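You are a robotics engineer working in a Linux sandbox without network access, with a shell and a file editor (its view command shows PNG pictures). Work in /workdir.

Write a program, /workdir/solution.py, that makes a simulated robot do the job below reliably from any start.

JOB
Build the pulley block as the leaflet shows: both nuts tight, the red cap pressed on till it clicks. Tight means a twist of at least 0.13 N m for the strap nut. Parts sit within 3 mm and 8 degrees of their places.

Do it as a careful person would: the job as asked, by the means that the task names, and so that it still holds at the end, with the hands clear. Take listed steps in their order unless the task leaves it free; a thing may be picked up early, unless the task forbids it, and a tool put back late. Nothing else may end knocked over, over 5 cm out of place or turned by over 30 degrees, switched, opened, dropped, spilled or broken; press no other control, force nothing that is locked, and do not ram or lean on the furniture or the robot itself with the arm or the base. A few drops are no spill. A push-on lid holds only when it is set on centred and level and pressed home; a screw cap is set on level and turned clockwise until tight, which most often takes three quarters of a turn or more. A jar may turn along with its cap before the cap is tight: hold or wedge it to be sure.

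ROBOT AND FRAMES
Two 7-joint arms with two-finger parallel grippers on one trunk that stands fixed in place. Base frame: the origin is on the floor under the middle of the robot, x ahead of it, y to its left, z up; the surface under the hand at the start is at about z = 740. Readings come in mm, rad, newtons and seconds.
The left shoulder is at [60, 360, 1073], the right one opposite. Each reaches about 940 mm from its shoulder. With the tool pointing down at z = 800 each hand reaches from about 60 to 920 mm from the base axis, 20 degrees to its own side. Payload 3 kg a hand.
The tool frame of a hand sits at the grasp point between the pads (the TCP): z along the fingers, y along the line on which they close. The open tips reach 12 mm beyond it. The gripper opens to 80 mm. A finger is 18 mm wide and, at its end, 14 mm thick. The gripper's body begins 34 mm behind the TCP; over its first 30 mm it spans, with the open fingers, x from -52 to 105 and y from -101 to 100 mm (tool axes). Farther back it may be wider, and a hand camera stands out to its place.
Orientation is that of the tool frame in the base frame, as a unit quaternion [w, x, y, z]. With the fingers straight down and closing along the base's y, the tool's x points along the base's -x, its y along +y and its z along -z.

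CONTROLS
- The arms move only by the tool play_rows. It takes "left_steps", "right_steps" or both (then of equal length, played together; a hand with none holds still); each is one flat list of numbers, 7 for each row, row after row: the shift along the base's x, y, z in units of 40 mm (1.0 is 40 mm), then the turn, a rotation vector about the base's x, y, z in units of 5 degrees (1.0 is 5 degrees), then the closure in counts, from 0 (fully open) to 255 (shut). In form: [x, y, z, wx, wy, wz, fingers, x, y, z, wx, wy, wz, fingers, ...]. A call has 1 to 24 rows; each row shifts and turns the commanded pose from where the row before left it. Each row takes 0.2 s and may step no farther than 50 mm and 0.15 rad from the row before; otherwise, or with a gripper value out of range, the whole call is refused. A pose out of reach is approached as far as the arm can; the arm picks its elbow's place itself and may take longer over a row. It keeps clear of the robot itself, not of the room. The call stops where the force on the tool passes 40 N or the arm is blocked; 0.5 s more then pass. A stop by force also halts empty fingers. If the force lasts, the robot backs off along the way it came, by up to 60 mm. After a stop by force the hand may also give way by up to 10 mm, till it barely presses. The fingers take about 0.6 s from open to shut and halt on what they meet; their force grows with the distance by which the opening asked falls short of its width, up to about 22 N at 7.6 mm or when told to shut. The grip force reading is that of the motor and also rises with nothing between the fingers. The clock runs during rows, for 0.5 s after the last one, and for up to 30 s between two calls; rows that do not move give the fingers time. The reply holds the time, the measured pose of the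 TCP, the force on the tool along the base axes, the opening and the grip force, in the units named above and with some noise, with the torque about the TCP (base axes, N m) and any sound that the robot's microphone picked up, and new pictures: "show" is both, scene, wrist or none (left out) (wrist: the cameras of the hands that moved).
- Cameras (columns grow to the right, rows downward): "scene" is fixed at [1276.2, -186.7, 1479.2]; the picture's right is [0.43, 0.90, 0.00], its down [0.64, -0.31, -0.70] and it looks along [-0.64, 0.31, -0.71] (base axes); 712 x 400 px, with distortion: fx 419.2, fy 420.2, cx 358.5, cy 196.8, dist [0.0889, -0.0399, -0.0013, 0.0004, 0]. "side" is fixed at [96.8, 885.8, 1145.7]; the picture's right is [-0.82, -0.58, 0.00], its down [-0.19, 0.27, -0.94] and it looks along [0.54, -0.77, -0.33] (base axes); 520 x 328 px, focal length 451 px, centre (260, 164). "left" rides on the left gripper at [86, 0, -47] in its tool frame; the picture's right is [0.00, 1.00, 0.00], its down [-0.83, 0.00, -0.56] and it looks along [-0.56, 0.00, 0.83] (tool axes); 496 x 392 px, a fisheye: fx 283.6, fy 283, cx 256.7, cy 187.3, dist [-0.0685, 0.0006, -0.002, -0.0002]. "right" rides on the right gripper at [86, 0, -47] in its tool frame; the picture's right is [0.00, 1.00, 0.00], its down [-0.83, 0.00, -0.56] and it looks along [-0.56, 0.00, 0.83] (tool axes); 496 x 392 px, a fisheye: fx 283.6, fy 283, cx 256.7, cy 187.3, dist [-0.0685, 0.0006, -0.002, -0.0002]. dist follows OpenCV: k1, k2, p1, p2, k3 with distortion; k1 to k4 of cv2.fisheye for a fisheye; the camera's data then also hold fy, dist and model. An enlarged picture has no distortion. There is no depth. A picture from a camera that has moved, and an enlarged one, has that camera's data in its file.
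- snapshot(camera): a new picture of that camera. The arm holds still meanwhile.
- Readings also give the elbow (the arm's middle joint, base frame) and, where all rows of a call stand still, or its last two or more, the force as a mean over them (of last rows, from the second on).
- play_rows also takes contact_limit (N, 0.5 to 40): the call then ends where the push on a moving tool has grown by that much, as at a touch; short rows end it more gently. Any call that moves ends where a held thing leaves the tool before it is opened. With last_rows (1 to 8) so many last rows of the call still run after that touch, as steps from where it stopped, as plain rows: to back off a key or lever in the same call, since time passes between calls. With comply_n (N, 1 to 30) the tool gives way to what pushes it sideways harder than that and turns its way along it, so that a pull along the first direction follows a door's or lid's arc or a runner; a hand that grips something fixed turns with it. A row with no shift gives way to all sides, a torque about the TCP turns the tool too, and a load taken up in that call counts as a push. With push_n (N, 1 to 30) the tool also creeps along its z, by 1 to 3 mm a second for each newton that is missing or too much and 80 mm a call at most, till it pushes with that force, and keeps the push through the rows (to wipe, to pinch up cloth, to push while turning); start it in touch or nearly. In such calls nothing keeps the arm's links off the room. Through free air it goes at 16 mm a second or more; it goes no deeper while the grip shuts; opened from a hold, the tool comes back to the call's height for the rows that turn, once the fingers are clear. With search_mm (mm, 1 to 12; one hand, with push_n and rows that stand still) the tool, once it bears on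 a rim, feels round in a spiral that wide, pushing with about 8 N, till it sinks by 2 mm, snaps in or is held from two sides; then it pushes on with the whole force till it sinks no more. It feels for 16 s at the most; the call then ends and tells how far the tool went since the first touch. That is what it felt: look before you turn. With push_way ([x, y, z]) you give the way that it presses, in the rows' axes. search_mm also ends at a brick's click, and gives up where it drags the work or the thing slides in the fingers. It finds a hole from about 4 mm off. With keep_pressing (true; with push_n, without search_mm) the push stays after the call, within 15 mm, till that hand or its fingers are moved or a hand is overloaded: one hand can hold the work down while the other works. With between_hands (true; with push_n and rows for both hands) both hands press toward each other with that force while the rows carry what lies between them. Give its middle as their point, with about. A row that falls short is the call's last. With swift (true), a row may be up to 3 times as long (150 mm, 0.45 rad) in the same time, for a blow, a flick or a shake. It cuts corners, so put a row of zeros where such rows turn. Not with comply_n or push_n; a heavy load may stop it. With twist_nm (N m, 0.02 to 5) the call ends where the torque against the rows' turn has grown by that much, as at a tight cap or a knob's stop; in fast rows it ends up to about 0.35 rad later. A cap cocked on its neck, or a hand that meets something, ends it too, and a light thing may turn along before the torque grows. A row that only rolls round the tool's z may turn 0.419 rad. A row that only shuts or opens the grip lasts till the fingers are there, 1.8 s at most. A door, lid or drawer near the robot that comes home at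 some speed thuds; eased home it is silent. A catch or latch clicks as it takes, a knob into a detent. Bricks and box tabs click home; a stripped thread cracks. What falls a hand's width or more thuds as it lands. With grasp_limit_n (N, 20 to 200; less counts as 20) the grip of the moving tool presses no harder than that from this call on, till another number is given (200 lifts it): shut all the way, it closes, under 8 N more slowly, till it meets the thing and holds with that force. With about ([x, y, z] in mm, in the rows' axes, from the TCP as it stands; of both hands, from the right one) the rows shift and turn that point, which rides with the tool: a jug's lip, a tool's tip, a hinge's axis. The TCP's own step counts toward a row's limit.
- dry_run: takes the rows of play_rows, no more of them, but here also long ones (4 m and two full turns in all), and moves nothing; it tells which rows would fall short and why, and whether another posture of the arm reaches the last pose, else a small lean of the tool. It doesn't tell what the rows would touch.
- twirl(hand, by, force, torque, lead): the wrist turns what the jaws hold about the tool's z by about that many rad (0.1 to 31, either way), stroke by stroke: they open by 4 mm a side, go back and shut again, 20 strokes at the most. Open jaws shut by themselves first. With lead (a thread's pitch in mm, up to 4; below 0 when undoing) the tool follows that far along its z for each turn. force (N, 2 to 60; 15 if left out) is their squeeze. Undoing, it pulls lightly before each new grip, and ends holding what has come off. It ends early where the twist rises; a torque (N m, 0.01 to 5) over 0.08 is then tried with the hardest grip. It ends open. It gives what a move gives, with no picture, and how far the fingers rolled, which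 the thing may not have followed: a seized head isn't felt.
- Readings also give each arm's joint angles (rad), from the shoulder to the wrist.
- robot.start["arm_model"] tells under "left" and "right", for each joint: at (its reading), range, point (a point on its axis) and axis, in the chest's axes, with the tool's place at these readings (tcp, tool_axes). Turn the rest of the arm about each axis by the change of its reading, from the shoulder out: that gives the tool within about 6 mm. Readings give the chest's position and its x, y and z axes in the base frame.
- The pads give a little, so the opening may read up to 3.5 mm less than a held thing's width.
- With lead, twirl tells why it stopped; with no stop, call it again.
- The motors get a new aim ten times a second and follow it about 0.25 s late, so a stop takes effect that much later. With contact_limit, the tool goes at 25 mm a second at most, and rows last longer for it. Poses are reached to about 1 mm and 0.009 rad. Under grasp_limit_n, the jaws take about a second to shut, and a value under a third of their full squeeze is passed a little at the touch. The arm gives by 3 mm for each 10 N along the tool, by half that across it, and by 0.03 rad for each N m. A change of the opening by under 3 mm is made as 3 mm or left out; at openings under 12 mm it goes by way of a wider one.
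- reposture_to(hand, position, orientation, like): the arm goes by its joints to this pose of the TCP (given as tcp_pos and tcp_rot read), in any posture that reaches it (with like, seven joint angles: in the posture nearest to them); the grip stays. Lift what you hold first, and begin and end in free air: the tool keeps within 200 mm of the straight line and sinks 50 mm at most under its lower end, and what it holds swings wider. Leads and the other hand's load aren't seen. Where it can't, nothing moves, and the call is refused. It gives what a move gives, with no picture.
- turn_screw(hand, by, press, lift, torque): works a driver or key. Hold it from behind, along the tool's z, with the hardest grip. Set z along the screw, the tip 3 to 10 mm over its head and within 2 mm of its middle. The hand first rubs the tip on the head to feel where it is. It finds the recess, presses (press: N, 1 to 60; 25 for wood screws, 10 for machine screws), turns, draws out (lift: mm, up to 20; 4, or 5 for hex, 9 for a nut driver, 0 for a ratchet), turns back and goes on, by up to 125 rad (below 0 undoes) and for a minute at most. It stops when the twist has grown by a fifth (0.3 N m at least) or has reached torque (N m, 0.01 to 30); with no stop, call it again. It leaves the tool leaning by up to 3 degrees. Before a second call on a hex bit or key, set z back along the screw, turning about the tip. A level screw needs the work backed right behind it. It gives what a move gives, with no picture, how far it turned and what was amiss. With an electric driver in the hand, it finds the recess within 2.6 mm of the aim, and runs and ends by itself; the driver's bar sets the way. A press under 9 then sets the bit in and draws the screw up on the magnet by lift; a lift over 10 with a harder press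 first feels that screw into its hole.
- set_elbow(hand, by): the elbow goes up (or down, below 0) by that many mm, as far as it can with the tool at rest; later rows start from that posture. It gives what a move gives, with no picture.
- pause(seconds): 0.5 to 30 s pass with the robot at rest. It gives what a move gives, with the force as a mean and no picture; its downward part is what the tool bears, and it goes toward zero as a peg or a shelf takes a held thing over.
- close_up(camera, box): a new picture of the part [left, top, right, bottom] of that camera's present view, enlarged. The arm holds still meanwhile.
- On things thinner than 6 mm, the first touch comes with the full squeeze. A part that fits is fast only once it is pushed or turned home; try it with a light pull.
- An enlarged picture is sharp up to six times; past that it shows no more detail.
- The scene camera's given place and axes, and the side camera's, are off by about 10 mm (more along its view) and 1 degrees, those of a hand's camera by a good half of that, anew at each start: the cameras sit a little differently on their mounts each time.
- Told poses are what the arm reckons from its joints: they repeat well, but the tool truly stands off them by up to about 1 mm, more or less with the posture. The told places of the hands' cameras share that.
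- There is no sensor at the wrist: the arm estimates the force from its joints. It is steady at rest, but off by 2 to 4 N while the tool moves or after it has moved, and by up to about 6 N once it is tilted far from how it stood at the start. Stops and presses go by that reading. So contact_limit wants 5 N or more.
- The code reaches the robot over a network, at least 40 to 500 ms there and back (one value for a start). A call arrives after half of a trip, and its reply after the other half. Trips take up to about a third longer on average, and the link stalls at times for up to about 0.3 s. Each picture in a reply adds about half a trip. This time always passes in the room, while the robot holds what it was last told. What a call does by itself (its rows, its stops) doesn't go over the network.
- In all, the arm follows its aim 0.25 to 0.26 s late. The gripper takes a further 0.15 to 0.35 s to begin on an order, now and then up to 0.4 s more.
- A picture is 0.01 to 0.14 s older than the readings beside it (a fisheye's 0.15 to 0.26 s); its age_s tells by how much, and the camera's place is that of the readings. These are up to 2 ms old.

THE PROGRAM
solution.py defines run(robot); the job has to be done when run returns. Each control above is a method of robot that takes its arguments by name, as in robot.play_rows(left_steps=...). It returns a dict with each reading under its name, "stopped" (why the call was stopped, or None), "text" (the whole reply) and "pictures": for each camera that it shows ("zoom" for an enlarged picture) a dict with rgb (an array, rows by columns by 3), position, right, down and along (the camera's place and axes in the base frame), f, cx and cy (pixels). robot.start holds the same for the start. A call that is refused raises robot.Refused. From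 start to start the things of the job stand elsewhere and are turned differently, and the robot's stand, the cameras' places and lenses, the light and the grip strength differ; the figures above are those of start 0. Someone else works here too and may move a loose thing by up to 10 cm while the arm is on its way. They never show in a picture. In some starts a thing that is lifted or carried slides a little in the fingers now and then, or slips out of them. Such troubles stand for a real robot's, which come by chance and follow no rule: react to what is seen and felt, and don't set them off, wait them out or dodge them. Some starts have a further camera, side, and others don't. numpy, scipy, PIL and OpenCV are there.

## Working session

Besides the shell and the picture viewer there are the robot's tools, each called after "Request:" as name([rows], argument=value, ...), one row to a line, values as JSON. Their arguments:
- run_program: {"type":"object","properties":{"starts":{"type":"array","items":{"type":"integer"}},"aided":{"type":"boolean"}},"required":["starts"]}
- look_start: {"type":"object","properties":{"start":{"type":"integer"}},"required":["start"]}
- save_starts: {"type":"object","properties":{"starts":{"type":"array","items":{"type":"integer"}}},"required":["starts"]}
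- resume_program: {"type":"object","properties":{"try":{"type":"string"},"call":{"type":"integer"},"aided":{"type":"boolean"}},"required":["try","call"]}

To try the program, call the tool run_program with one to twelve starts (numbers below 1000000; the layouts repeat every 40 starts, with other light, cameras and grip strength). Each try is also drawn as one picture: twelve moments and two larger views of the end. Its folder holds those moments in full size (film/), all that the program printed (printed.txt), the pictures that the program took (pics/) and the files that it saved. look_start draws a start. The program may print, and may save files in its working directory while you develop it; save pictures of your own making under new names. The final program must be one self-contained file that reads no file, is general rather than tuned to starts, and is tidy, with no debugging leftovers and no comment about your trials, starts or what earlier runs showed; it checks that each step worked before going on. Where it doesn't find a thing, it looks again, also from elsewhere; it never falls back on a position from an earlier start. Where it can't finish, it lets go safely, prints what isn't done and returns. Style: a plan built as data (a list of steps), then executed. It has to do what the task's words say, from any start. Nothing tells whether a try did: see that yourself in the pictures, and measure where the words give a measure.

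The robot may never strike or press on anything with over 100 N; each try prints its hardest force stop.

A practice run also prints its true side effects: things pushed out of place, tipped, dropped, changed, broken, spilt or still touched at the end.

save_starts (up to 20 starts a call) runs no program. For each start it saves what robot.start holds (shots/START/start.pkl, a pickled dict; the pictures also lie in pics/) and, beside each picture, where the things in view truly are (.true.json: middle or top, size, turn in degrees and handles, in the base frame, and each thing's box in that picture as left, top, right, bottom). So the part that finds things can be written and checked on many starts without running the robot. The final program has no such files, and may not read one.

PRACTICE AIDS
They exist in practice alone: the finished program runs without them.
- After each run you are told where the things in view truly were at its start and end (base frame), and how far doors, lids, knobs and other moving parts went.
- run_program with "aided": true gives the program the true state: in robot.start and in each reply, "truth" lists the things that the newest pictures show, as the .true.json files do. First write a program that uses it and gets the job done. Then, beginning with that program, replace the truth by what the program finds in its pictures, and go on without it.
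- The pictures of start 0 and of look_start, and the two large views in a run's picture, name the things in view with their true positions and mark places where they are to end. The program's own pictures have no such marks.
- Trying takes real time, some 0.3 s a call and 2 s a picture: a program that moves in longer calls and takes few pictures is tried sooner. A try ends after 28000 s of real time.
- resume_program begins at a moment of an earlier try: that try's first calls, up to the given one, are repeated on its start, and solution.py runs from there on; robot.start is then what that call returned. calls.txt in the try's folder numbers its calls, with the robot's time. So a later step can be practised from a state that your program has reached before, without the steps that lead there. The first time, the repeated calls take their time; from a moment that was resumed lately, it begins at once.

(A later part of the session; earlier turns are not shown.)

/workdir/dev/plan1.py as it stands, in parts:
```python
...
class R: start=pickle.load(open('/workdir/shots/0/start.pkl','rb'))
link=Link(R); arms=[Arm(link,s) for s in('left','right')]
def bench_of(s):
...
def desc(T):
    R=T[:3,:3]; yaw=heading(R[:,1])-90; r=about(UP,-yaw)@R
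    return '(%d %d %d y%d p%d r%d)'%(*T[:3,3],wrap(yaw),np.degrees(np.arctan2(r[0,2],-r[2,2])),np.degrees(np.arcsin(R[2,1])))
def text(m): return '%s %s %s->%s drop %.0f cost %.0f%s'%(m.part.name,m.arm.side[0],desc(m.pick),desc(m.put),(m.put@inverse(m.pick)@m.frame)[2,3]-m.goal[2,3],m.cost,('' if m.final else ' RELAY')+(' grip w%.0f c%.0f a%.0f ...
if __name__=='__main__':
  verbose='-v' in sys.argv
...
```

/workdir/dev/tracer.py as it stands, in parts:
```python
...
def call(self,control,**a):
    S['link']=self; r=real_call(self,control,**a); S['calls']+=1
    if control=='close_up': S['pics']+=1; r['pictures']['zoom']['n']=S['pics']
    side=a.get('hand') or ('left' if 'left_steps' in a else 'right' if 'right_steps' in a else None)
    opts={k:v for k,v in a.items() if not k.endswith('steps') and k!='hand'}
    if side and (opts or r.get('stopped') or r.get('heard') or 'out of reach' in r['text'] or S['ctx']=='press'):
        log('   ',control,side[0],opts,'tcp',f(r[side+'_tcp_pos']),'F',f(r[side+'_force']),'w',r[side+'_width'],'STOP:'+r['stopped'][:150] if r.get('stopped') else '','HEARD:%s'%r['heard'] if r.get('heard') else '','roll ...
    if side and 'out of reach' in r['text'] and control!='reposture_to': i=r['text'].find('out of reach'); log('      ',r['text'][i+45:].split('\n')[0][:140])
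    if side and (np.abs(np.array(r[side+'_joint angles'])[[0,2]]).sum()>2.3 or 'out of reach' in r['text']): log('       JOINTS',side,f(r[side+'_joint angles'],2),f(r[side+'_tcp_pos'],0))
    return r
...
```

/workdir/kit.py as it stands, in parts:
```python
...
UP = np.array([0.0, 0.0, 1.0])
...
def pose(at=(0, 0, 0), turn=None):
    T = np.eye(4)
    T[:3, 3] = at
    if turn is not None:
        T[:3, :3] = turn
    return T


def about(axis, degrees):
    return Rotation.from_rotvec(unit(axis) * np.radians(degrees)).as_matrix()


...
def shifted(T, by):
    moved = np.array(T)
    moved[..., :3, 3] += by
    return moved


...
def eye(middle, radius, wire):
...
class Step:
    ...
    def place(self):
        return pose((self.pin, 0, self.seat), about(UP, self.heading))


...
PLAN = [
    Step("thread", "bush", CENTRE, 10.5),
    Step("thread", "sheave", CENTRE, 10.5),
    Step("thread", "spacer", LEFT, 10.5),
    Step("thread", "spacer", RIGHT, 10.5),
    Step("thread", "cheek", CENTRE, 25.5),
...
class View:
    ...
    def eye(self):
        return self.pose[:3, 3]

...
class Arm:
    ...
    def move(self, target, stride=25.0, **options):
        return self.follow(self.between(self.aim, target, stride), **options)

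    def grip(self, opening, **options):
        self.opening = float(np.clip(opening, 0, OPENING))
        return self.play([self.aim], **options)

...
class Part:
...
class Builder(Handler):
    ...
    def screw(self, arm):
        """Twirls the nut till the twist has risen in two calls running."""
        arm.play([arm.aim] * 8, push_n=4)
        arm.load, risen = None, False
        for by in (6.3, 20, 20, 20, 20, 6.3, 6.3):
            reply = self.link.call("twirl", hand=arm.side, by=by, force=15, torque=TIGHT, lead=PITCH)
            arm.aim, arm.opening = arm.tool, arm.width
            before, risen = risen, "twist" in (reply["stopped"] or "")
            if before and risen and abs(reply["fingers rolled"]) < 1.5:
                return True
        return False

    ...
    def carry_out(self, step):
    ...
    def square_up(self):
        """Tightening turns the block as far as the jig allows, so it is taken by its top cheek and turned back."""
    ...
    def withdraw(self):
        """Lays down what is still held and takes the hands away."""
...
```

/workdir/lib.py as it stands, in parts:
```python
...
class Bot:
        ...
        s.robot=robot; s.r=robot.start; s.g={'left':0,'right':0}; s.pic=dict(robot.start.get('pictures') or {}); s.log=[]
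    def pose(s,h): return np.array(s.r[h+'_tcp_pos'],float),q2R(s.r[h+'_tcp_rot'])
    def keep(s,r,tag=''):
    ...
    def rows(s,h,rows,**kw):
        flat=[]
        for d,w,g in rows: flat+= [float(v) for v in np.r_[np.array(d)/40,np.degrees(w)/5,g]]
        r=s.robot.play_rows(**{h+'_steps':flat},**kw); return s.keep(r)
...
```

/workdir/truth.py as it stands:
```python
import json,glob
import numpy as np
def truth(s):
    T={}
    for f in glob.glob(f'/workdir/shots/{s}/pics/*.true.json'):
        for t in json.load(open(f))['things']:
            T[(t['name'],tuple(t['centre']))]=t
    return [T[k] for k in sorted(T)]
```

```bash
cd /workdir && cat solution.py && cat dev/dv.py && ./py -c "import kit; print('ok')"
```

```text
import sys; sys.path[:0]=['/workdir','/workdir/dev']
from tracer import run
from kit import *
import pickle
from PIL import Image
def load(run):
    L=pickle.load(open(f'/workdir/runs/{run}/log.pkl','rb')); D={}
    for tag,r in L:
        if tag and r.get('pictures'): D.setdefault(tag,[]).append(list(r['pictures'].values())[0])
    return D
def draw(view,shape,T,hidden=None,size=None,text='',shift=(0,0),crop=True):
    _,px,_=model_edges(view,shape,T,hidden); px=px+shift
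    im=view.rgb.copy(); k=1.0; o=np.zeros(2)
    if size:
        if crop and len(px):
            lo,hi=px.min(0),px.max(0); c=(lo+hi)/2; r=(hi-lo).max()*0.62+3
        else: c=view.size/2; r=view.size.max()/2
        k=size/2/r; o=c-r
        im=cv2.warpAffine(im,np.array([[k,0,-o[0]*k],[0,k,-o[1]*k]]),(size,size),flags=cv2.INTER_CUBIC)
    for p in (px-o)*k: cv2.circle(im,tuple(np.round(p*16).astype(int)),14,(255,0,255),-1,cv2.LINE_AA,4)
    im=np.ascontiguousarray(im[::-1,::-1]); 
    for i,t in enumerate(text.split('\n')): cv2.putText(im,t,(3,14+15*i),0,0.45,(255,255,0),1,cv2.LINE_AA)
    return im
def sheet(ims,cols,out='/tmp/a.png'):
    ims=list(ims)
    while len(ims)%cols: ims.append(ims[0]*0)
    Image.fromarray(np.vstack([np.hstack(ims[i:i+cols]) for i in range(0,len(ims),cols)])).save(out)
np.set_printoptions(precision=2,suppress=True,linewidth=160)
def loadviews(run):
    out=[]
    for tag,d,T,tool,w in pickle.load(open(f'/workdir/runs/{run}/views.pkl','rb')):
        v=View.__new__(View); v.__dict__=d|{'layers':None}; out.append((tag,v,T,tool,w))
    return out
def ortho(v,c,r,n=480,ax=((-1,0,0),(0,-1,0)),grid=2,label=2):
    t=(np.arange(n)-n/2+.5)*2*r/n
    P=np.array(c,float)+t[:,None,None]*np.array(ax[0])+t[None,:,None]*np.array(ax[1])
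    uv=v.project(P).astype(np.float32); im=cv2.remap(v.rgb,uv,None,cv2.INTER_CUBIC)
    im=(255*(im/255.)**0.7).astype(np.uint8); ov=im.copy()
    for g in np.arange(-(r//grid)*grid,r,grid):
        x=int(round(g/(2*r)*n+n/2-.5)); cv2.line(ov,(x,0),(x,n),(0,255,255),1); cv2.line(ov,(0,x),(n,x),(0,255,255),1)
        if round(g/grid)%label==0: cv2.putText(im,'%g'%g,(x+1,10),0,.35,(255,255,255)); cv2.putText(im,'%g'%g,(1,x-1),0,.35,(255,255,255))
    return cv2.addWeighted(im,.8,ov,.2,0)
def survey_log(run):
    L=pickle.load(open(f'/workdir/runs/{run}/log.pkl','rb'))
    M={l[1]:l[2] for l in L if l[0]=='fit'}; B={l[1]:l[3] for l in L if l[0]=='fit'}
    cal={s:[View(l[2],M[s]) for l in L if l[0]=='cal' and l[1]==s] for s in M}
    tiles=[]
    for l in L:
        if l[0]=='tile': v=View(l[2],M[l[1]]); v.side=l[1]; v.truth=l[4]; v.tool=l[3]; tiles.append(v)
    return cal,tiles,B,M,L
def survey_data(run):
    C=pickle.load(open('/workdir/dev/cals.pkl','rb'))[run]
    L=pickle.load(open(f'/workdir/runs/{run}/log.pkl','rb'))
    tiles=[]
    for l in L:
        if l[0]=='tile': v=View(l[2],C[l[1]][0]); v.side=l[1]; v.tool=l[3]; tiles.append(v)
    a,b=C['left'][1],C['right'][1]
    mat=pose([*(a[:2,3]+b[:2,3])/2,749],about(UP,(heading(a[:3,0])+heading(b[:3,0]))/2-90))
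    return tiles,mat
SHAPES={k:v.shape for k,v in KINDS.items()}
def unpickle(path):
    out=[]; f=open(path,'rb')
    while True:
        try: out.append(pickle.load(f))
        except EOFError: return out
def mkview(d,rgb=None):
    v=View.__new__(View); v.__dict__=dict(d); v.rgb=cv2.imdecode(d['png'],1) if rgb is None else rgb; v.forget(); return v
def saved(run): return [(r[0],mkview(r[1]),*r[2:]) for r in unpickle(f'/workdir/runs/{run}/views.pkl')]
def crop(view,point,r,size=200,text=''):
    c=view.project(point); R=r*view.scale(point); k=size/2/R; o=c-R
    im=cv2.warpAffine(view.rgb,np.array([[k,0,-o[0]*k],[0,k,-o[1]*k]]),(size,size),flags=cv2.INTER_CUBIC); im=np.ascontiguousarray(im[::-1,::-1])
    for i,t in enumerate(text.split('\n')): cv2.putText(im,t,(3,14+15*i),0,0.45,(255,255,0),1,cv2.LINE_AA)
    return im
def tiles_of(run):
    import os
    if os.path.exists(f'/workdir/runs/{run}/views.pkl') and run>='024':
        R=[r for r in saved(run) if r[0]=='tile']; return [r[1] for r in R],R[0][2]
    return survey_data(run)
ok
```

```bash
cd /workdir && cat > dev/mock.py <<'EOF'
"""Runs the builder on an ideal robot without pictures."""
from plan1 import *
import kit, random
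class Mock:
    class Refused(Exception): pass
    def __init__(s):
        s.start=R.start; s.r={k:v for k,v in R.start.items() if k!='pictures'}; s.hold=0; s.n=0; s.snap=False
    def play_rows(s,left_steps=None,right_steps=None,**k):
        side='left' if left_steps else 'right'; rows=np.reshape(left_steps or right_steps,(-1,7)); s.n+=len(rows)
        assert len(rows)<=24 and (np.linalg.norm(rows[:,:3],axis=1)*40<=50).all() and (np.linalg.norm(rows[:,3:6],axis=1)*np.radians(5)<=0.15).all(),rows
        p=np.array(s.r[side+'_tcp_pos']); q=Rotation.from_quat(np.roll(s.r[side+'_tcp_rot'],-1))
        for row in rows: p=p+row[:3]*40; q=Rotation.from_rotvec(np.radians(row[3:6]*5))*q
        w=80*(1-rows[-1,6]/255)
        s.r|={side+'_tcp_pos':p,side+'_tcp_rot':np.roll(q.as_quat(),1),side+'_width':w if w>1 else s.hold}
        return s.r|dict(stopped=None,text='',heard='snap' if s.snap else None)
    def twirl(s,**k): return s.r|{'stopped':'twist','fingers rolled':0.1,'text':''}
class B(Builder):
    wrong={}; verbose=False
    def examine(s,*a): pass
    def still_there(s,*a): return True
    def measure_load(s,a): return True
    def measure_pins(s,a): return True
    def search_for(s,n): pass
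    def take(s,m):
        s.link.robot.hold=m.grip.width
        r=super().take(m)
        if s.verbose or m.part.threaded or not r: print('   take',text(m),r)
        return r
    def inspect(s,arm,step):
        off=s.wrong.pop(PLAN.index(step)+100*(step in s.bench.built),np.eye(4))
        arm.move(shifted(arm.aim,90*UP))
        return Part(step.name,s.bench.base@step.place@off,threaded=True)
    def push(s,arm):
        super().push(arm); s.link.robot.snap=not s.link.robot.snap
if __name__=='__main__':
  for lay in map(int,sys.argv[1:]):
    b=B(Mock()); b.bench=bench_of(lay)
    b.wrong={7:pose(turn=about(UP,12)),8:pose(turn=about(UP,-20)),11:pose((1,1,14.4)),6:pose((1,1,14.4)),1:pose((1,1,14.4)),16:pose((0,0,9)),15:pose((0,0,10),about((0,1,0),5)),14:pose((0,0,10),about((0,1,0),5)),4:pose((0,0,40),about((0,1,0),5)),114:pose((1,-1,0),about(UP,5))}
    for step in PLAN:
        try: b.carry_out(step)
        except Trouble as e: print('TROUBLE',PLAN.index(step),e); b.bench.built.append(step)
    b.square_up(); b.withdraw(); print(lay,'rows',b.link.robot.n,[desc(a.tool) for a in b.arms])
EOF
./py dev/mock.py 0 11
```

```text
TROUBLE 1 the sheave sits wrong and cannot be reached
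   take cheek l (715 100 824 y-90 p5 r0)->(715 99 813 y-90 p0 r0) drop 28 cost 4 True
   take sheave l (714 101 812 y-60 p0 r0)->(715 100 813 y-60 p0 r0) drop 14 cost 8 True
   take small eye l (714 148 797 y-78 p36 r0)->(715 148 797 y-90 p35 r0) drop 0 cost 21 True
   take large eye l (703 23 795 y-110 p-12 r0)->(715 21 795 y-90 p-11 r0) drop -0 cost 19 grip w35 c14 a0 True
   take sheave l (714 101 831 y-60 p0 r0)->(715 100 817 y-60 p0 r0) drop -0 cost 0 True
   take cheek l (715 100 838 y-90 p5 r0)->(715 99 830 y-90 p0 r0) drop 2 cost 1 True
   take strap l (715 100 844 y-90 p5 r0)->(715 99 838 y-90 p0 r0) drop 4 cost 2 True
   take nut l (715 144 857 y-60 p0 r0)->(715 144 848 y-60 p0 r0) drop -0 cost 0 True
   take cheek l (716 101 830 y-85 p0 r0)->(715 100 830 y-90 p0 r0) drop 0 cost 1 True
0 rows 2010 ['(540 520 1020 y0 p0 r0)', '(540 -520 1020 y0 p0 r0)']
TROUBLE 1 the sheave sits wrong and cannot be reached
   take cheek l (765 100 824 y-90 p5 r0)->(765 100 813 y-90 p0 r0) drop 28 cost 4 True
   take sheave l (764 101 812 y-60 p0 r0)->(765 100 813 y-60 p0 r0) drop 14 cost 8 True
   take small eye l (764 148 797 y-78 p36 r0)->(765 148 797 y-90 p35 r0) drop 0 cost 21 True
   take large eye r (752 22 795 y69 p18 r0)->(765 20 795 y90 p18 r0) drop 0 cost 21 grip w35 c14 a0 True
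   take sheave l (764 101 831 y-60 p0 r0)->(765 100 817 y-60 p0 r0) drop -0 cost 0 True
   take cheek l (765 100 838 y-90 p5 r0)->(765 100 830 y-90 p0 r0) drop 2 cost 1 True
   take strap l (765 100 844 y-90 p5 r0)->(765 99 838 y-90 p0 r0) drop 4 cost 2 True
   take nut l (765 144 857 y-60 p0 r0)->(765 144 848 y-60 p0 r0) drop -0 cost 0 True
   take cheek l (766 101 830 y-85 p0 r0)->(765 100 830 y-90 p0 r0) drop 0 cost 2 True
11 rows 1986 ['(540 520 1020 y0 p0 r0)', '(540 -520 1020 y0 p0 r0)']
```

Request:
run_program(starts=[1,4,6,11,22,2,5,9])

```text
start 1: the program ran to its end; ended at 1367 s after 532 calls; force stops 0; side effects: none; picture: runs/025_start1/film.png
truly, at the start (base frame, mm): bronze bush middle [512.0, 60.0, 756.0], turned -79.0 degrees; white sheave middle [645.0, 222.0, 756.0], turned 72.0 degrees; black spacer middle [774.0, 201.0, 756.0], turned -30.0 degrees; black spacer middle [730.0, 260.0, 756.0], turned 28.0 degrees; teak cheek middle [560.0, -318.0, 760.0], turned -90.0 degrees; bronze bush middle [614.0, 122.0, 756.0], turned 26.0 degrees; white sheave middle [683.0, 369.0, 747.0], turned 74.0 degrees; small becket eye middle [818.0, -171.0, 755.0], turned 115.0 degrees; large head eye middle [569.0, -165.0, 755.0], turned 107.0 degrees; teak cheek middle [665.0, -318.0, 760.0], turned -90.0 degrees; bronze bush middle [526.0, 118.0, 756.0], turned -89.0 degrees; white sheave middle [530.0, 350.0, 747.0], turned 180.0 degrees; black spacer middle [751.0, 323.0, 747.0], turned 93.0 degrees; black spacer middle [526.0, 248.0, 756.0], turned 150.0 degrees; teak cheek middle [770.0, -318.0, 760.0], turned -90.0 degrees; steel strap middle [775.0, -50.0, 759.0], turned -90.0 degrees
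truly, at the end (base frame, mm): bronze bush middle [665.0, -52.0, 789.0], turned -68.0 degrees; white sheave middle [665.0, -52.0, 811.0], turned 58.0 degrees; black spacer middle [666.0, -96.0, 767.0], turned -47.0 degrees; black spacer middle [665.0, -8.0, 811.0], turned 13.0 degrees; teak cheek middle [665.0, -51.0, 800.0], turned -89.0 degrees; bronze bush middle [665.0, -51.0, 811.0], turned 10.0 degrees; white sheave middle [665.0, -51.0, 767.0], turned 45.0 degrees; small becket eye middle [665.0, 7.0, 789.0], turned 90.0 degrees; large head eye middle [666.0, -117.0, 789.0], turned -89.0 degrees; teak cheek middle [665.0, -52.0, 778.0], turned -89.0 degrees; bronze bush middle [665.0, -51.0, 767.0], turned -101.0 degrees; white sheave middle [665.0, -52.0, 789.0], turned 151.0 degrees; black spacer middle [665.0, -95.0, 811.0], turned 93.0 degrees; black spacer middle [664.0, -8.0, 767.0], turned 128.0 degrees; teak cheek middle [665.0, -52.0, 822.0], turned -89.0 degrees; steel strap middle [665.0, -51.0, 828.0], turned -89.0 degrees
The pulley block is built.
at 19 cap calls 532 pics 148 cpu 165 real 3829 MB 192

start 4: the program ran to its end; ended at 998 s after 473 calls; force stops 1, the hardest at 40 N; side effects: none; picture: runs/025_start4/film.png
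truly, at the start (base frame, mm): bronze bush middle [579.0, 67.0, 756.0], turned 155.0 degrees; white sheave middle [578.0, 287.0, 756.0], turned -113.0 degrees; black spacer middle [780.0, 238.0, 756.0], turned -110.0 degrees; black spacer middle [697.0, 349.0, 756.0], turned 1.0 degrees; teak cheek middle [610.0, -268.0, 760.0], turned -90.0 degrees; bronze bush middle [651.0, 178.0, 756.0], turned -25.0 degrees; white sheave middle [671.0, 240.0, 756.0], turned -62.0 degrees; small becket eye middle [633.0, 44.0, 755.0], turned -136.0 degrees; large head eye middle [705.0, -162.0, 755.0], turned -172.0 degrees; teak cheek middle [715.0, -268.0, 760.0], turned -90.0 degrees; bronze bush middle [750.0, 149.0, 756.0], turned 150.0 degrees; white sheave middle [848.0, 367.0, 752.0], turned -135.0 degrees; black spacer middle [819.0, 262.0, 756.0], turned 90.0 degrees; black spacer middle [647.0, 412.0, 747.0], turned 130.0 degrees; teak cheek middle [820.0, -268.0, 760.0], turned -90.0 degrees; steel strap middle [825.0, 0.0, 759.0], turned -90.0 degrees
truly, at the end (base frame, mm): bronze bush middle [579.0, 67.0, 756.0], turned 155.0 degrees; white sheave middle [578.0, 287.0, 756.0], turned -113.0 degrees; black spacer middle [780.0, 238.0, 756.0], turned -110.0 degrees; black spacer middle [697.0, 349.0, 756.0], turned 1.0 degrees; teak cheek middle [610.0, -268.0, 760.0], turned -90.0 degrees; bronze bush middle [651.0, 178.0, 756.0], turned -25.0 degrees; white sheave middle [671.0, 240.0, 756.0], turned -62.0 degrees; small becket eye middle [632.0, 45.0, 756.0], turned -134.0 degrees; large head eye middle [705.0, -162.0, 755.0], turned -172.0 degrees; teak cheek middle [715.0, -268.0, 760.0], turned -90.0 degrees; bronze bush middle [750.0, 149.0, 756.0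], turned 151.0 degrees; white sheave middle [848.0, 367.0, 752.0], turned -135.0 degrees; black spacer middle [819.0, 262.0, 756.0], turned 90.0 degrees; black spacer middle [647.0, 412.0, 747.0], turned 130.0 degrees; teak cheek middle [820.0, -268.0, 760.0], turned -90.0 degrees; steel strap middle [666.0, 72.0, 759.0], turned -112.0 degrees
Stopped: the bush could not be fitted. Not done: thread the bush, thread the sheave, thread the spacer, thread the spacer, thread the cheek, thread the bush, thread the sheave, thread the small eye, thread the large eye, thread the cheek, thread the bush, thread the sheave, thread the spacer, thread the spacer, thread the cheek, thread the strap, screw the nut, screw the nut, thread the washer, press the cap, square the block in its jig.
at 0 bush calls 473 pics 226 cpu 542 real 1552 MB 184

start 6: the program ran to its end; ended at 1318 s after 519 calls; force stops 0; side effects: none; picture: runs/025_start6/film.png
truly, at the start (base frame, mm): bronze bush middle [559.0, 56.0, 756.0], turned 172.0 degrees; white sheave middle [761.0, 314.0, 756.0], turned -66.0 degrees; black spacer middle [786.0, 384.0, 756.0], turned 53.0 degrees; black spacer middle [850.0, 238.0, 756.0], turned -174.0 degrees; teak cheek middle [610.0, -218.0, 760.0], turned -90.0 degrees; bronze bush middle [540.0, 269.0, 747.0], turned -90.0 degrees; white sheave middle [724.0, 404.0, 755.0], turned -108.0 degrees; small becket eye middle [614.0, -53.0, 755.0], turned -99.0 degrees; large head eye middle [624.0, 35.0, 755.0], turned 124.0 degrees; teak cheek middle [715.0, -218.0, 760.0], turned -90.0 degrees; bronze bush middle [866.0, 273.0, 756.0], turned 31.0 degrees; white sheave middle [684.0, 296.0, 756.0], turned -89.0 degrees; black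 spacer middle [598.0, 449.0, 747.0], turned 96.0 degrees; black spacer middle [745.0, 238.0, 756.0], turned -124.0 degrees; teak cheek middle [820.0, -218.0, 760.0], turned -90.0 degrees; steel strap middle [825.0, 50.0, 759.0], turned -90.0 degrees
truly, at the end (base frame, mm): bronze bush middle [716.0, 49.0, 767.0], turned 156.0 degrees; white sheave middle [715.0, 49.0, 767.0], turned -102.0 degrees; black spacer middle [719.0, 93.0, 767.0], turned 31.0 degrees; black spacer middle [712.0, 6.0, 811.0], turned 136.0 degrees; teak cheek middle [715.0, 49.0, 800.0], turned -94.0 degrees; bronze bush middle [716.0, 49.0, 811.0], turned 92.0 degrees; white sheave middle [715.0, 50.0, 811.0], turned -99.0 degrees; small becket eye middle [720.0, 108.0, 789.0], turned 85.0 degrees; large head eye middle [710.0, -15.0, 789.0], turned -95.0 degrees; teak cheek middle [715.0, 49.0, 778.0], turned -95.0 degrees; bronze bush middle [715.0, 49.0, 789.0], turned -102.0 degrees; white sheave middle [715.0, 49.0, 789.0], turned -127.0 degrees; black spacer middle [719.0, 93.0, 811.0], turned -3.0 degrees; black spacer middle [712.0, 6.0, 767.0], turned -158.0 degrees; teak cheek middle [715.0, 50.0, 822.0], turned -95.0 degrees; steel strap middle [715.0, 50.0, 828.0], turned -95.0 degrees
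Stopped: the cap cannot be taken where it lies. Not done: press the cap, square the block in its jig.
at 19 cap calls 519 pics 149 cpu 179 real 3498 MB 190

start 11: the program ran to its end; ended at 803 s after 455 calls; force stops 0; side effects: none; picture: runs/025_start11/film.png
truly, at the start (base frame, mm): bronze bush middle [737.0, 201.0, 756.0], turned 6.0 degrees; white sheave middle [665.0, 390.0, 756.0], turned -90.0 degrees; black spacer middle [621.0, 334.0, 756.0], turned 87.0 degrees; black spacer middle [775.0, 291.0, 756.0], turned 119.0 degrees; teak cheek middle [660.0, -168.0, 760.0], turned -90.0 degrees; bronze bush middle [648.0, 247.0, 756.0], turned -54.0 degrees; white sheave middle [737.0, 497.0, 747.0], turned -70.0 degrees; small becket eye middle [699.0, -68.0, 755.0], turned 162.0 degrees; large head eye middle [642.0, 91.0, 755.0], turned 90.0 degrees; teak cheek middle [765.0, -168.0, 760.0], turned -90.0 degrees; bronze bush middle [887.0, 203.0, 756.0], turned 95.0 degrees; white sheave middle [771.0, 364.0, 756.0], turned -46.0 degrees; black spacer middle [839.0, 420.0, 756.0], turned 72.0 degrees; black spacer middle [845.0, 475.0, 747.0], turned -14.0 degrees; teak cheek middle [870.0, -168.0, 760.0], turned -90.0 degrees; steel strap middle [875.0, 100.0, 759.0], turned -90.0 degrees
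truly, at the end (base frame, mm): bronze bush middle [765.0, 101.0, 789.0], turned -56.0 degrees; white sheave middle [765.0, 101.0, 789.0], turned -103.0 degrees; black spacer middle [765.0, 144.0, 767.0], turned 73.0 degrees; black spacer middle [765.0, 144.0, 811.0], turned 14.0 degrees; teak cheek middle [765.0, 101.0, 778.0], turned -90.0 degrees; bronze bush middle [765.0, 101.0, 767.0], turned -57.0 degrees; white sheave middle [766.0, 101.0, 811.0], turned -86.0 degrees; small becket eye middle [765.0, 160.0, 789.0], turned 90.0 degrees; large head eye middle [764.0, 36.0, 789.0], turned -92.0 degrees; teak cheek middle [765.0, 101.0, 800.0], turned -89.0 degrees; bronze bush middle [765.0, 101.0, 811.0], turned 98.0 degrees; white sheave middle [764.0, 101.0, 767.0], turned -60.0 degrees; black spacer middle [765.0, 57.0, 767.0], turned 54.0 degrees; black spacer middle [765.0, 56.0, 811.0], turned -14.0 degrees; teak cheek middle [765.0, 101.0, 822.0], turned -90.0 degrees; steel strap middle [875.0, 103.0, 759.0], turned -113.0 degrees
Stopped: the strap cannot be taken where it lies. Not done: thread the strap, screw the nut, screw the nut, thread the washer, press the cap, square the block in its jig.
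at 15 strap calls 455 pics 132 cpu 123 real 1339 MB 188

start 22: the program ran to its end; ended at 1339 s after 593 calls; force stops 0; side effects: none; picture: runs/025_start22/film.png
truly, at the start (base frame, mm): bronze bush middle [703.0, 69.0, 756.0], turned 177.0 degrees; white sheave middle [532.0, 287.0, 756.0], turned 134.0 degrees; black spacer middle [592.0, 144.0, 756.0], turned 167.0 degrees; black spacer middle [729.0, 151.0, 756.0], turned 124.0 degrees; teak cheek middle [560.0, -318.0, 760.0], turned -90.0 degrees; bronze bush middle [515.0, 160.0, 756.0], turned 172.0 degrees; white sheave middle [731.0, 215.0, 756.0], turned -107.0 degrees; small becket eye middle [581.0, -84.0, 755.0], turned -41.0 degrees; large head eye middle [536.0, -22.0, 755.0], turned 7.0 degrees; teak cheek middle [665.0, -318.0, 760.0], turned -90.0 degrees; bronze bush middle [837.0, 173.0, 747.0], turned 88.0 degrees; white sheave middle [650.0, 338.0, 747.0], turned 7.0 degrees; black spacer middle [775.0, 156.0, 756.0], turned -177.0 degrees; black spacer middle [719.0, 322.0, 748.0], turned 180.0 degrees; teak cheek middle [770.0, -318.0, 760.0], turned -90.0 degrees; steel strap middle [775.0, -50.0, 759.0], turned -90.0 degrees
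truly, at the end (base frame, mm): bronze bush middle [665.0, -50.0, 789.0], turned 157.0 degrees; white sheave middle [665.0, -51.0, 767.0], turned 119.0 degrees; black spacer middle [665.0, -94.0, 767.0], turned 136.0 degrees; black spacer middle [666.0, -6.0, 767.0], turned 85.0 degrees; teak cheek middle [665.0, -50.0, 778.0], turned -91.0 degrees; bronze bush middle [665.0, -50.0, 767.0], turned 158.0 degrees; white sheave middle [666.0, -50.0, 811.0], turned -122.0 degrees; small becket eye middle [665.0, 9.0, 789.0], turned 91.0 degrees; large head eye middle [665.0, -115.0, 789.0], turned -91.0 degrees; teak cheek middle [665.0, -50.0, 800.0], turned -90.0 degrees; bronze bush middle [665.0, -50.0, 811.0], turned -82.0 degrees; white sheave middle [665.0, -50.0, 789.0], turned -8.0 degrees; black spacer middle [665.0, -6.0, 811.0], turned 128.0 degrees; black spacer middle [665.0, -93.0, 811.0], turned 142.0 degrees; teak cheek middle [665.0, -50.0, 822.0], turned -90.0 degrees; steel strap middle [665.0, -50.0, 828.0], turned -90.0 degrees
The pulley block is built.
at 19 cap calls 593 pics 159 cpu 172 real 4424 MB 193

start 2: the program ran to its end; ended at 1306 s after 596 calls; force stops 0; side effects: none; picture: runs/025_start2/film.png
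truly, at the start (base frame, mm): bronze bush middle [473.0, 42.0, 756.0], turned -54.0 degrees; white sheave middle [667.0, 394.0, 747.0], turned -36.0 degrees; black spacer middle [555.0, 300.0, 756.0], turned 98.0 degrees; black spacer middle [512.0, 311.0, 756.0], turned -88.0 degrees; teak cheek middle [510.0, -268.0, 760.0], turned -90.0 degrees; bronze bush middle [763.0, 168.0, 756.0], turned -93.0 degrees; white sheave middle [596.0, 228.0, 756.0], turned 84.0 degrees; small becket eye middle [492.0, -10.0, 755.0], turned -145.0 degrees; large head eye middle [493.0, -80.0, 755.0], turned 21.0 degrees; teak cheek middle [615.0, -268.0, 760.0], turned -90.0 degrees; bronze bush middle [466.0, 110.0, 756.0], turned 127.0 degrees; white sheave middle [733.0, 260.0, 756.0], turned 82.0 degrees; black spacer middle [502.0, 235.0, 756.0], turned -92.0 degrees; black spacer middle [671.0, 294.0, 756.0], turned -128.0 degrees; teak cheek middle [720.0, -268.0, 760.0], turned -90.0 degrees; steel strap middle [725.0, 0.0, 759.0], turned -90.0 degrees
truly, at the end (base frame, mm): bronze bush middle [615.0, -1.0, 767.0], turned -70.0 degrees; white sheave middle [615.0, 0.0, 811.0], turned -65.0 degrees; black spacer middle [615.0, -44.0, 811.0], turned 67.0 degrees; black spacer middle [615.0, -45.0, 767.0], turned -118.0 degrees; teak cheek middle [615.0, 0.0, 778.0], turned -90.0 degrees; bronze bush middle [615.0, 0.0, 811.0], turned -156.0 degrees; white sheave middle [615.0, -1.0, 789.0], turned 84.0 degrees; small becket eye middle [615.0, 59.0, 789.0], turned 90.0 degrees; large head eye middle [615.0, -65.0, 789.0], turned -90.0 degrees; teak cheek middle [615.0, 0.0, 800.0], turned -91.0 degrees; bronze bush middle [615.0, -1.0, 789.0], turned 123.0 degrees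; white sheave middle [616.0, -1.0, 767.0], turned 71.0 degrees; black spacer middle [615.0, 43.0, 767.0], turned -107.0 degrees; black spacer middle [615.0, 43.0, 811.0], turned -158.0 degrees; teak cheek middle [615.0, 0.0, 822.0], turned -91.0 degrees; steel strap middle [615.0, 0.0, 828.0], turned -90.0 degrees
The pulley block is built.
at 19 cap calls 596 pics 167 cpu 173 real 4182 MB 192

start 5: the program ran to its end; ended at 1300 s after 525 calls; force stops 0; side effects: none; picture: runs/025_start5/film.png
truly, at the start (base frame, mm): bronze bush middle [407.0, 88.0, 756.0], turned -105.0 degrees; white sheave middle [440.0, 424.0, 756.0], turned -84.0 degrees; black spacer middle [685.0, 299.0, 756.0], turned 33.0 degrees; black spacer middle [690.0, 498.0, 747.0], turned -176.0 degrees; teak cheek middle [460.0, -168.0, 760.0], turned -90.0 degrees; bronze bush middle [418.0, 28.0, 756.0], turned -46.0 degrees; white sheave middle [587.0, 292.0, 756.0], turned 29.0 degrees; small becket eye middle [431.0, 136.0, 755.0], turned -180.0 degrees; large head eye middle [484.0, 57.0, 755.0], turned 27.0 degrees; teak cheek middle [565.0, -168.0, 760.0], turned -90.0 degrees; bronze bush middle [440.0, 196.0, 756.0], turned -69.0 degrees; white sheave middle [665.0, 390.0, 756.0], turned -90.0 degrees; black spacer middle [559.0, 447.0, 756.0], turned -98.0 degrees; black spacer middle [592.0, 411.0, 756.0], turned -76.0 degrees; teak cheek middle [670.0, -168.0, 760.0], turned -90.0 degrees; steel strap middle [675.0, 100.0, 759.0], turned -90.0 degrees
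truly, at the end (base frame, mm): bronze bush middle [564.0, 100.0, 789.0], turned -90.0 degrees; white sheave middle [565.0, 100.0, 789.0], turned -129.0 degrees; black spacer middle [565.0, 144.0, 811.0], turned 2.0 degrees; black spacer middle [565.0, 144.0, 767.0], turned 128.0 degrees; teak cheek middle [565.0, 100.0, 800.0], turned -91.0 degrees; bronze bush middle [564.0, 100.0, 767.0], turned -29.0 degrees; white sheave middle [565.0, 100.0, 811.0], turned -2.0 degrees; small becket eye middle [565.0, 159.0, 789.0], turned 91.0 degrees; large head eye middle [564.0, 35.0, 789.0], turned -91.0 degrees; teak cheek middle [564.0, 100.0, 778.0], turned -91.0 degrees; bronze bush middle [564.0, 100.0, 811.0], turned -99.0 degrees; white sheave middle [564.0, 100.0, 767.0], turned -118.0 degrees; black spacer middle [564.0, 56.0, 767.0], turned -142.0 degrees; black spacer middle [564.0, 57.0, 811.0], turned -106.0 degrees; teak cheek middle [565.0, 100.0, 822.0], turned -91.0 degrees; steel strap middle [564.0, 101.0, 828.0], turned -90.0 degrees
The pulley block is built.
at 19 cap calls 525 pics 147 cpu 158 real 3744 MB 198

start 9: the program ran to its end; ended at 1604 s after 767 calls; force stops 0; side effects: none; picture: runs/025_start9/film.png
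truly, at the start (base frame, mm): bronze bush middle [569.0, 100.0, 756.0], turned 77.0 degrees; white sheave middle [582.0, 343.0, 756.0], turned 26.0 degrees; black spacer middle [611.0, 281.0, 756.0], turned -154.0 degrees; black spacer middle [708.0, 333.0, 756.0], turned -23.0 degrees; teak cheek middle [560.0, -268.0, 760.0], turned -90.0 degrees; bronze bush middle [661.0, 154.0, 756.0], turned -36.0 degrees; white sheave middle [545.0, 221.0, 756.0], turned -55.0 degrees; small becket eye middle [819.0, -164.0, 755.0], turned -102.0 degrees; large head eye middle [695.0, -119.0, 755.0], turned -116.0 degrees; teak cheek middle [665.0, -268.0, 760.0], turned -90.0 degrees; bronze bush middle [640.0, 96.0, 756.0], turned -123.0 degrees; white sheave middle [772.0, 353.0, 756.0], turned -146.0 degrees; black spacer middle [676.0, 408.0, 747.0], turned -117.0 degrees; black spacer middle [757.0, 228.0, 756.0], turned 11.0 degrees; teak cheek middle [770.0, -268.0, 760.0], turned -90.0 degrees; steel strap middle [775.0, 0.0, 759.0], turned -90.0 degrees
truly, at the end (base frame, mm): bronze bush middle [666.0, -1.0, 767.0], turned 71.0 degrees; white sheave middle [666.0, -1.0, 789.0], turned -6.0 degrees; black spacer middle [662.0, -44.0, 811.0], turned -173.0 degrees; black spacer middle [668.0, 43.0, 767.0], turned -71.0 degrees; teak cheek middle [665.0, 0.0, 778.0], turned -94.0 degrees; bronze bush middle [666.0, -1.0, 789.0], turned -57.0 degrees; white sheave middle [666.0, 0.0, 767.0], turned -70.0 degrees; small becket eye middle [669.0, 58.0, 789.0], turned 86.0 degrees; large head eye middle [661.0, -65.0, 789.0], turned -93.0 degrees; teak cheek middle [665.0, 0.0, 800.0], turned -95.0 degrees; bronze bush middle [666.0, 0.0, 811.0], turned 167.0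 degrees; white sheave middle [666.0, 0.0, 811.0], turned -133.0 degrees; black spacer middle [669.0, 43.0, 811.0], turned -148.0 degrees; black spacer middle [663.0, -44.0, 767.0], turned -1.0 degrees; teak cheek middle [665.0, 0.0, 822.0], turned -95.0 degrees; steel strap middle [665.0, 0.0, 828.0], turned -94.0 degrees
Stopped: no washer is to be found. Not done: thread the washer, press the cap, square the block in its jig.
at 18 washer calls 767 pics 262 cpu 256 real 4097 MB 189
```

```bash
cd /workdir/runs && grep -v "seen\|JOINTS" 025_start4/trace.txt | cut -c1-190 | head -70; echo; grep STEP 025_start5/trace.txt | tail -8
```

```text
  13   22.6 mount sup 0.67 [716.2 0.5 749.2] 90.2 [6.3 -0.6 -3.7]
  26   50.7 mount sup 0.66 [715.8 -0.2 749.0] 90.0 [-1.1 -4.1 -1.1]
  48   90.0     play_rows l {} tcp [813.3 18.8 907.2] F [-1.2 3.0 1.8] w 79.9    OUT OF REACH
  48   90.0        n: row 2 (row 2: joint 4 at its end (1 is at the shoulder); short by 25.0 mm and 0.0 rad)
  50   91.7     play_rows l {} tcp [812.7 18.0 907.2] F [0.3 1.3 1.7] w 79.9    OUT OF REACH
  50   91.7        n: row 2 (row 2: joint 4 at its end (1 is at the shoulder); short by 41.0 mm and 0.0 rad)
  52   93.6     play_rows l {} tcp [812.7 17.9 907.0] F [0.0 0.5 1.7] w 79.9    OUT OF REACH
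  52   93.6        n: row 2 (row 2: joint 4 at its end (1 is at the shoulder); short by 40.0 mm and 0.0 rad)
  54   95.3     play_rows l {} tcp [812.4 19.4 906.8] F [0.7 0.7 0.8] w 79.9    OUT OF REACH
  54   95.3        n: row 2 (row 2: joint 4 at its end (1 is at the shoulder); short by 38.0 mm and 0.0 rad)
  56   97.1     play_rows l {} tcp [815.2 28.2 908.0] F [0.1 0.6 0.8] w 79.9    OUT OF REACH
  56   97.1        n: row 2 (row 2: joint 4 at its end (1 is at the shoulder); short by 30.0 mm and 0.0 rad)
  58   98.8     play_rows l {} tcp [819.1 37.3 906.5] F [-0.1 1.5 2.6] w 79.9    OUT OF REACH
  58   98.8        n: row 2 (row 2: joint 4 at its end (1 is at the shoulder); short by 32.0 mm and 0.0 rad)
  60  100.5     play_rows l {} tcp [819.1 39.2 906.6] F [-1.0 -0.1 2.4] w 79.9    OUT OF REACH
  60  100.5        n: row 2 (row 2: joint 4 at its end (1 is at the shoulder); short by 39.0 mm and 0.0 rad)
  62  102.2     play_rows l {} tcp [818.7 39.8 906.4] F [1.0 0.8 1.1] w 79.9    OUT OF REACH
  62  102.2        n: row 2 (row 2: joint 4 at its end (1 is at the shoulder); short by 40.0 mm and 0.0 rad)
  64  103.9     play_rows l {} tcp [818.4 40.5 907.3] F [-0.1 1.6 2.2] w 79.9    OUT OF REACH
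  64  103.9        n: row 2 (row 2: joint 4 at its end (1 is at the shoulder); short by 40.0 mm and 0.0 rad)
  66  105.7     play_rows l {} tcp [819.2 42.6 906.9] F [-1.3 2.3 1.4] w 79.9    OUT OF REACH
  66  105.7        n: row 2 (row 2: joint 4 at its end (1 is at the shoulder); short by 40.0 mm and 0.0 rad)
  68  107.4     play_rows l {} tcp [821.1 47.1 907.2] F [-0.3 0.3 0.3] w 79.9    OUT OF REACH
  68  107.4        n: row 2 (row 2: joint 4 at its end (1 is at the shoulder); short by 36.0 mm and 0.0 rad)
  70  139.1     play_rows l {} tcp [820.3 48.8 907.3] F [-1.2 0.7 1.8] w 79.9    OUT OF REACH
  70  139.1        n: row 2 (row 2: joint 4 at its end (1 is at the shoulder); short by 39.0 mm and 0.0 rad)
  86  177.9 survey done; missing {'bush': 1, 'sheave': 2, 'spacer': 2} cpu 76
  86  177.9 STEP 0 bush cpu 76 real 384
  88  189.1      fit examine strap pic 42 sup 0.73 d [0.1 -0.7 -0.2] rot [0.2 -0.1 0.3]
  91  194.2      fit there strap pic 43 sup 0.46 d [-0.0 -0.2 0.1] rot [0.0 0.2 -0.0]
  95  200.9     play_rows r {'contact_limit': 7.0} tcp [825.3 -48.1 767.4] F [1.0 0.5 -1.1] w 30.5    
  96  202.3   take strap r (825 -48 767 y89 p29 r0)->(580 101 768 y90 p29 r0) drop 9 cost 55 RELAY w 21.3 g 30 
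  97  205.3     play_rows r {} tcp [789.1 -28.3 856.6] F [-16.1 2.1 2.0] w 21.3 STOP:stopped in row 8 (left hand): the force on the tool passed its limit at 40 N (the readings are from after
  99  209.2     play_rows r {} tcp [699.5 23.7 894.6] F [-11.6 -5.9 -2.1] w 21.3    OUT OF REACH
  99  209.2        n: row 6 (row 6: the arm would meet the other arm; short by 15.0 mm and 0.0 rad)
 100  210.6     play_rows r {'contact_limit': 7.0} tcp [698.8 24.2 893.9] F [-8.0 -6.5 -1.0] w 21.3    OUT OF REACH
 100  210.6        n: row 2 (row 2: the arm would meet the other arm; short by 4.0 mm and 0.0 rad)
 101  212.1     play_rows r {} tcp [699.1 24.0 894.2] F [-9.4 -6.5 -0.9] w 31.3  HEARD:thud  
 103  217.8     play_rows l {} tcp [822.6 49.7 917.1] F [-1.9 2.7 1.9] w 79.9    OUT OF REACH
 103  217.8        n: row 2 (row 2: joint 4 at its end (1 is at the shoulder); short by 22.0 mm and 0.122 rad)
 104  217.8      fit examine bush pic 44 sup 0.87 d [-0.0 0.0 0.1] rot [-0.1 0.1 -1.6]
 106  221.4     play_rows l {} tcp [823.5 49.7 916.0] F [-0.2 2.5 1.9] w 25.4    OUT OF REACH
 106  221.4        n: row 2 (row 2: joint 4 at its end (1 is at the shoulder); short by 22.0 mm and 0.122 rad)
 106  221.4   take bush l (750 149 763 y-59 p0 r0)->(715 0 812 y-74 p0 r0) drop 39 cost 4 w 25.4 g 0 FAILED
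 107  222.6     play_rows l {} tcp [823.1 51.4 912.9] F [-0.7 1.5 1.9] w 25.4    OUT OF REACH
 107  222.6        n: row 2 (row 2: joint 4 at its end (1 is at the shoulder); short by 19.0 mm and 0.105 rad)
 108  222.6      fit examine bush pic 45 sup 0.87 d [0.1 -0.0 0.1] rot [-0.1 0.1 -1.7]
 109  224.9     play_rows l {} tcp [821.7 52.0 911.2] F [-1.5 0.2 1.9] w 25.4    OUT OF REACH
 109  224.9        n: row 2 (row 2: joint 4 at its end (1 is at the shoulder); short by 22.0 mm and 0.105 rad)
 110  224.9      fit examine bush pic 46 sup 0.00 d [0.0 0.0 0.0] rot [0.0 0.0 0.0]
 110  224.9      fit examine bush pic 46 sup 0.00 d [0.0 0.0 0.0] rot [0.0 0.0 0.0]
 110  224.9 LOST in examine [651 178 756]
 111  226.9     play_rows l {} tcp [822.7 52.4 911.1] F [-2.2 1.5 0.8] w 25.4    OUT OF REACH
 111  226.9        n: row 2 (row 2: joint 4 at its end (1 is at the shoulder); short by 40.0 mm and 0.017 rad)
 113  231.5     play_rows l {} tcp [821.1 53.8 910.2] F [0.3 0.1 2.1] w 25.4    OUT OF REACH
 113  231.5        n: row 2 (row 2: joint 4 at its end (1 is at the shoulder); short by 40.0 mm and 0.052 rad)
 115  235.2     play_rows l {} tcp [820.3 54.2 909.5] F [-1.0 0.1 0.9] w 25.4    OUT OF REACH
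 115  235.2        n: row 2 (row 2: joint 4 at its end (1 is at the shoulder); short by 36.0 mm and 0.087 rad)
 116  235.2 survey done; missing {'bush': 2, 'sheave': 2, 'spacer': 2} cpu 88
 117  237.1     play_rows l {} tcp [820.4 54.5 909.5] F [-1.1 0.8 1.0] w 25.4    OUT OF REACH
 117  237.1        n: row 2 (row 2: joint 4 at its end (1 is at the shoulder); short by 40.0 mm and 0.017 rad)
 119  238.8     play_rows l {} tcp [820.4 54.5 909.5] F [-1.2 0.8 1.0] w 25.4    OUT OF REACH
 119  238.8        n: row 2 (row 2: joint 4 at its end (1 is at the shoulder); short by 40.0 mm and 0.017 rad)
 121  240.5     play_rows l {} tcp [819.1 55.0 909.3] F [-0.4 -0.5 2.0] w 25.4    OUT OF REACH
 121  240.5        n: row 2 (row 2: joint 4 at its end (1 is at the shoulder); short by 40.0 mm and 0.017 rad)
 123  242.3     play_rows l {} tcp [819.6 55.3 909.4] F [-0.6 0.8 2.0] w 25.4    OUT OF REACH
 123  242.3        n: row 2 (row 2: joint 4 at its end (1 is at the shoulder); short by 41.0 mm and 0.017 rad)
 125  250.2     play_rows l {} tcp [819.6 56.5 908.3] F [0.4 0.4 3.2] w 25.4    OUT OF REACH
 125  250.2        n: row 2 (row 2: joint 4 at its end (1 is at the shoulder); short by 39.0 mm and 0.052 rad)
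 127  252.0     play_rows l {} tcp [818.2 56.8 907.0] F [-1.2 1.5 1.9] w 25.4    OUT OF REACH

 339  639.4 STEP 13 spacer cpu 134 real 1168
 361  673.8 STEP 14 cheek cpu 136 real 1230
 383  713.4 STEP 15 strap cpu 138 real 1309
 405  749.3 STEP 16 nut cpu 141 real 1382
 426  951.3 STEP 17 nut cpu 144 real 2880
 470 1203.4 STEP 18 washer cpu 152 real 3576
 490 1234.5 STEP 19 cap cpu 153 real 3617
 511 1265.8 STEP square real 3679
```

```bash
cd /workdir/runs && sed -n '/STEP 19/,$p' 025_start6/trace.txt | cut -c1-190; echo; grep -n "strap" 025_start11/trace.txt | cut -c1-190; echo;  grep -n "washer" 025_start9/trace.txt | cut -c1-190 | head -20
```

```text
 515 1303.7 STEP 19 cap cpu 177 real 3486
 518 1312.9      fit examine cap pic 149 sup 0.58 d [-0.1 -0.3 1.6] rot [-0.8 -3.8 -0.1]
 518 1312.9      fit examine cap pic 149 sup 0.60 d [6.2 1.9 -3.1] rot [-0.6 0.5 -0.4]
 518 1312.9      fit examine cap pic 149 sup 0.48 d [5.6 1.7 0.2] rot [-3.8 -4.0 -1.3]
 518 1312.9      fit examine cap pic 149 sup 0.39 d [0.8 -0.0 -3.1] rot [-0.1 -1.1 0.3]
 518 1312.9   NO MOVE

39:  69  110.4      seen strap 0.16 [932 -190 749] tilt 5 pic 16
40:  69  110.4      seen strap 0.73 [874 100 760] tilt 0 pic 22
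54:  71  144.8      fit examine strap pic 34 sup 0.75 d [0.2 0.1 0.4] rot [-0.1 -7.0 -0.3]
55:  74  150.0      fit there strap pic 35 sup 0.73 d [0.5 0.1 -0.5] rot [0.2 0.3 -0.0]
57:  80  158.6   take strap l (872 144 771 y89 p-42 r-12)->(617 148 767 y-165 p-42 r-6) drop 6 cost 78 RELAY w 31.1 g 0 FAILED
58:  82  161.8      fit examine strap pic 36 sup 0.19 d [0.9 2.8 -1.5] rot [0.5 2.2 0.3]
59:  82  161.8      fit examine strap pic 36 sup 0.75 d [0.7 2.8 8.9] rot [-5.9 -3.4 66.4]
288: 452  793.6 STEP 15 strap cpu 122 real 1331
289: 454  796.9      fit examine strap pic 132 sup 0.70 d [0.0 -0.3 0.6] rot [2.5 5.5 -0.2]
290: 454  796.9      fit examine strap pic 132 sup 0.56 d [3.1 -1.5 6.1] rot [-3.0 0.1 64.9]

72:  69   95.6      seen washer 0.10 [814 343 751] tilt 0 pic 33
73:  69   95.6      seen washer 0.40 [824 98 751] tilt 0 pic 4
90:  87  174.6 survey done; missing {'washer': 1} cpu 118
193: 253  459.7 survey done; missing {'washer': 1} cpu 149
200: 267  491.9 survey done; missing {'washer': 1} cpu 158
205: 272  506.7 survey done; missing {'washer': 1} cpu 163
329: 469  816.0 survey done; missing {'washer': 1} cpu 187
357: 493  855.1 survey done; missing {'washer': 1} cpu 200
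360: 497  861.6 survey done; missing {'washer': 1} cpu 201
426: 583 1318.2 STEP 18 washer cpu 213 real 3855
438: 626 1367.3      seen washer 0.00 [816 -342 751] tilt 0 pic 179
439: 626 1367.3      seen washer 0.19 [828 96 751] tilt 0 pic 190
441: 626 1367.3      seen washer 0.00 [815 341 751] tilt 0 pic 191
442: 626 1367.3      seen washer 0.19 [828 96 751] tilt 0 pic 190
444: 626 1367.3      seen washer 0.30 [828 94 752] tilt 6 pic 185
447: 626 1367.3      seen washer 0.00 [449 417 742] tilt 0 pic 194
450: 626 1367.3      seen washer 0.00 [793 -352 742] tilt 0 pic 177
452: 626 1367.3      seen washer 0.00 [449 300 742] tilt 0 pic 193
453: 626 1367.3      seen washer 0.00 [449 -188 742] tilt 0 pic 182
454: 626 1367.3      seen washer 0.00 [672 -352 742] tilt 0 pic 177
```

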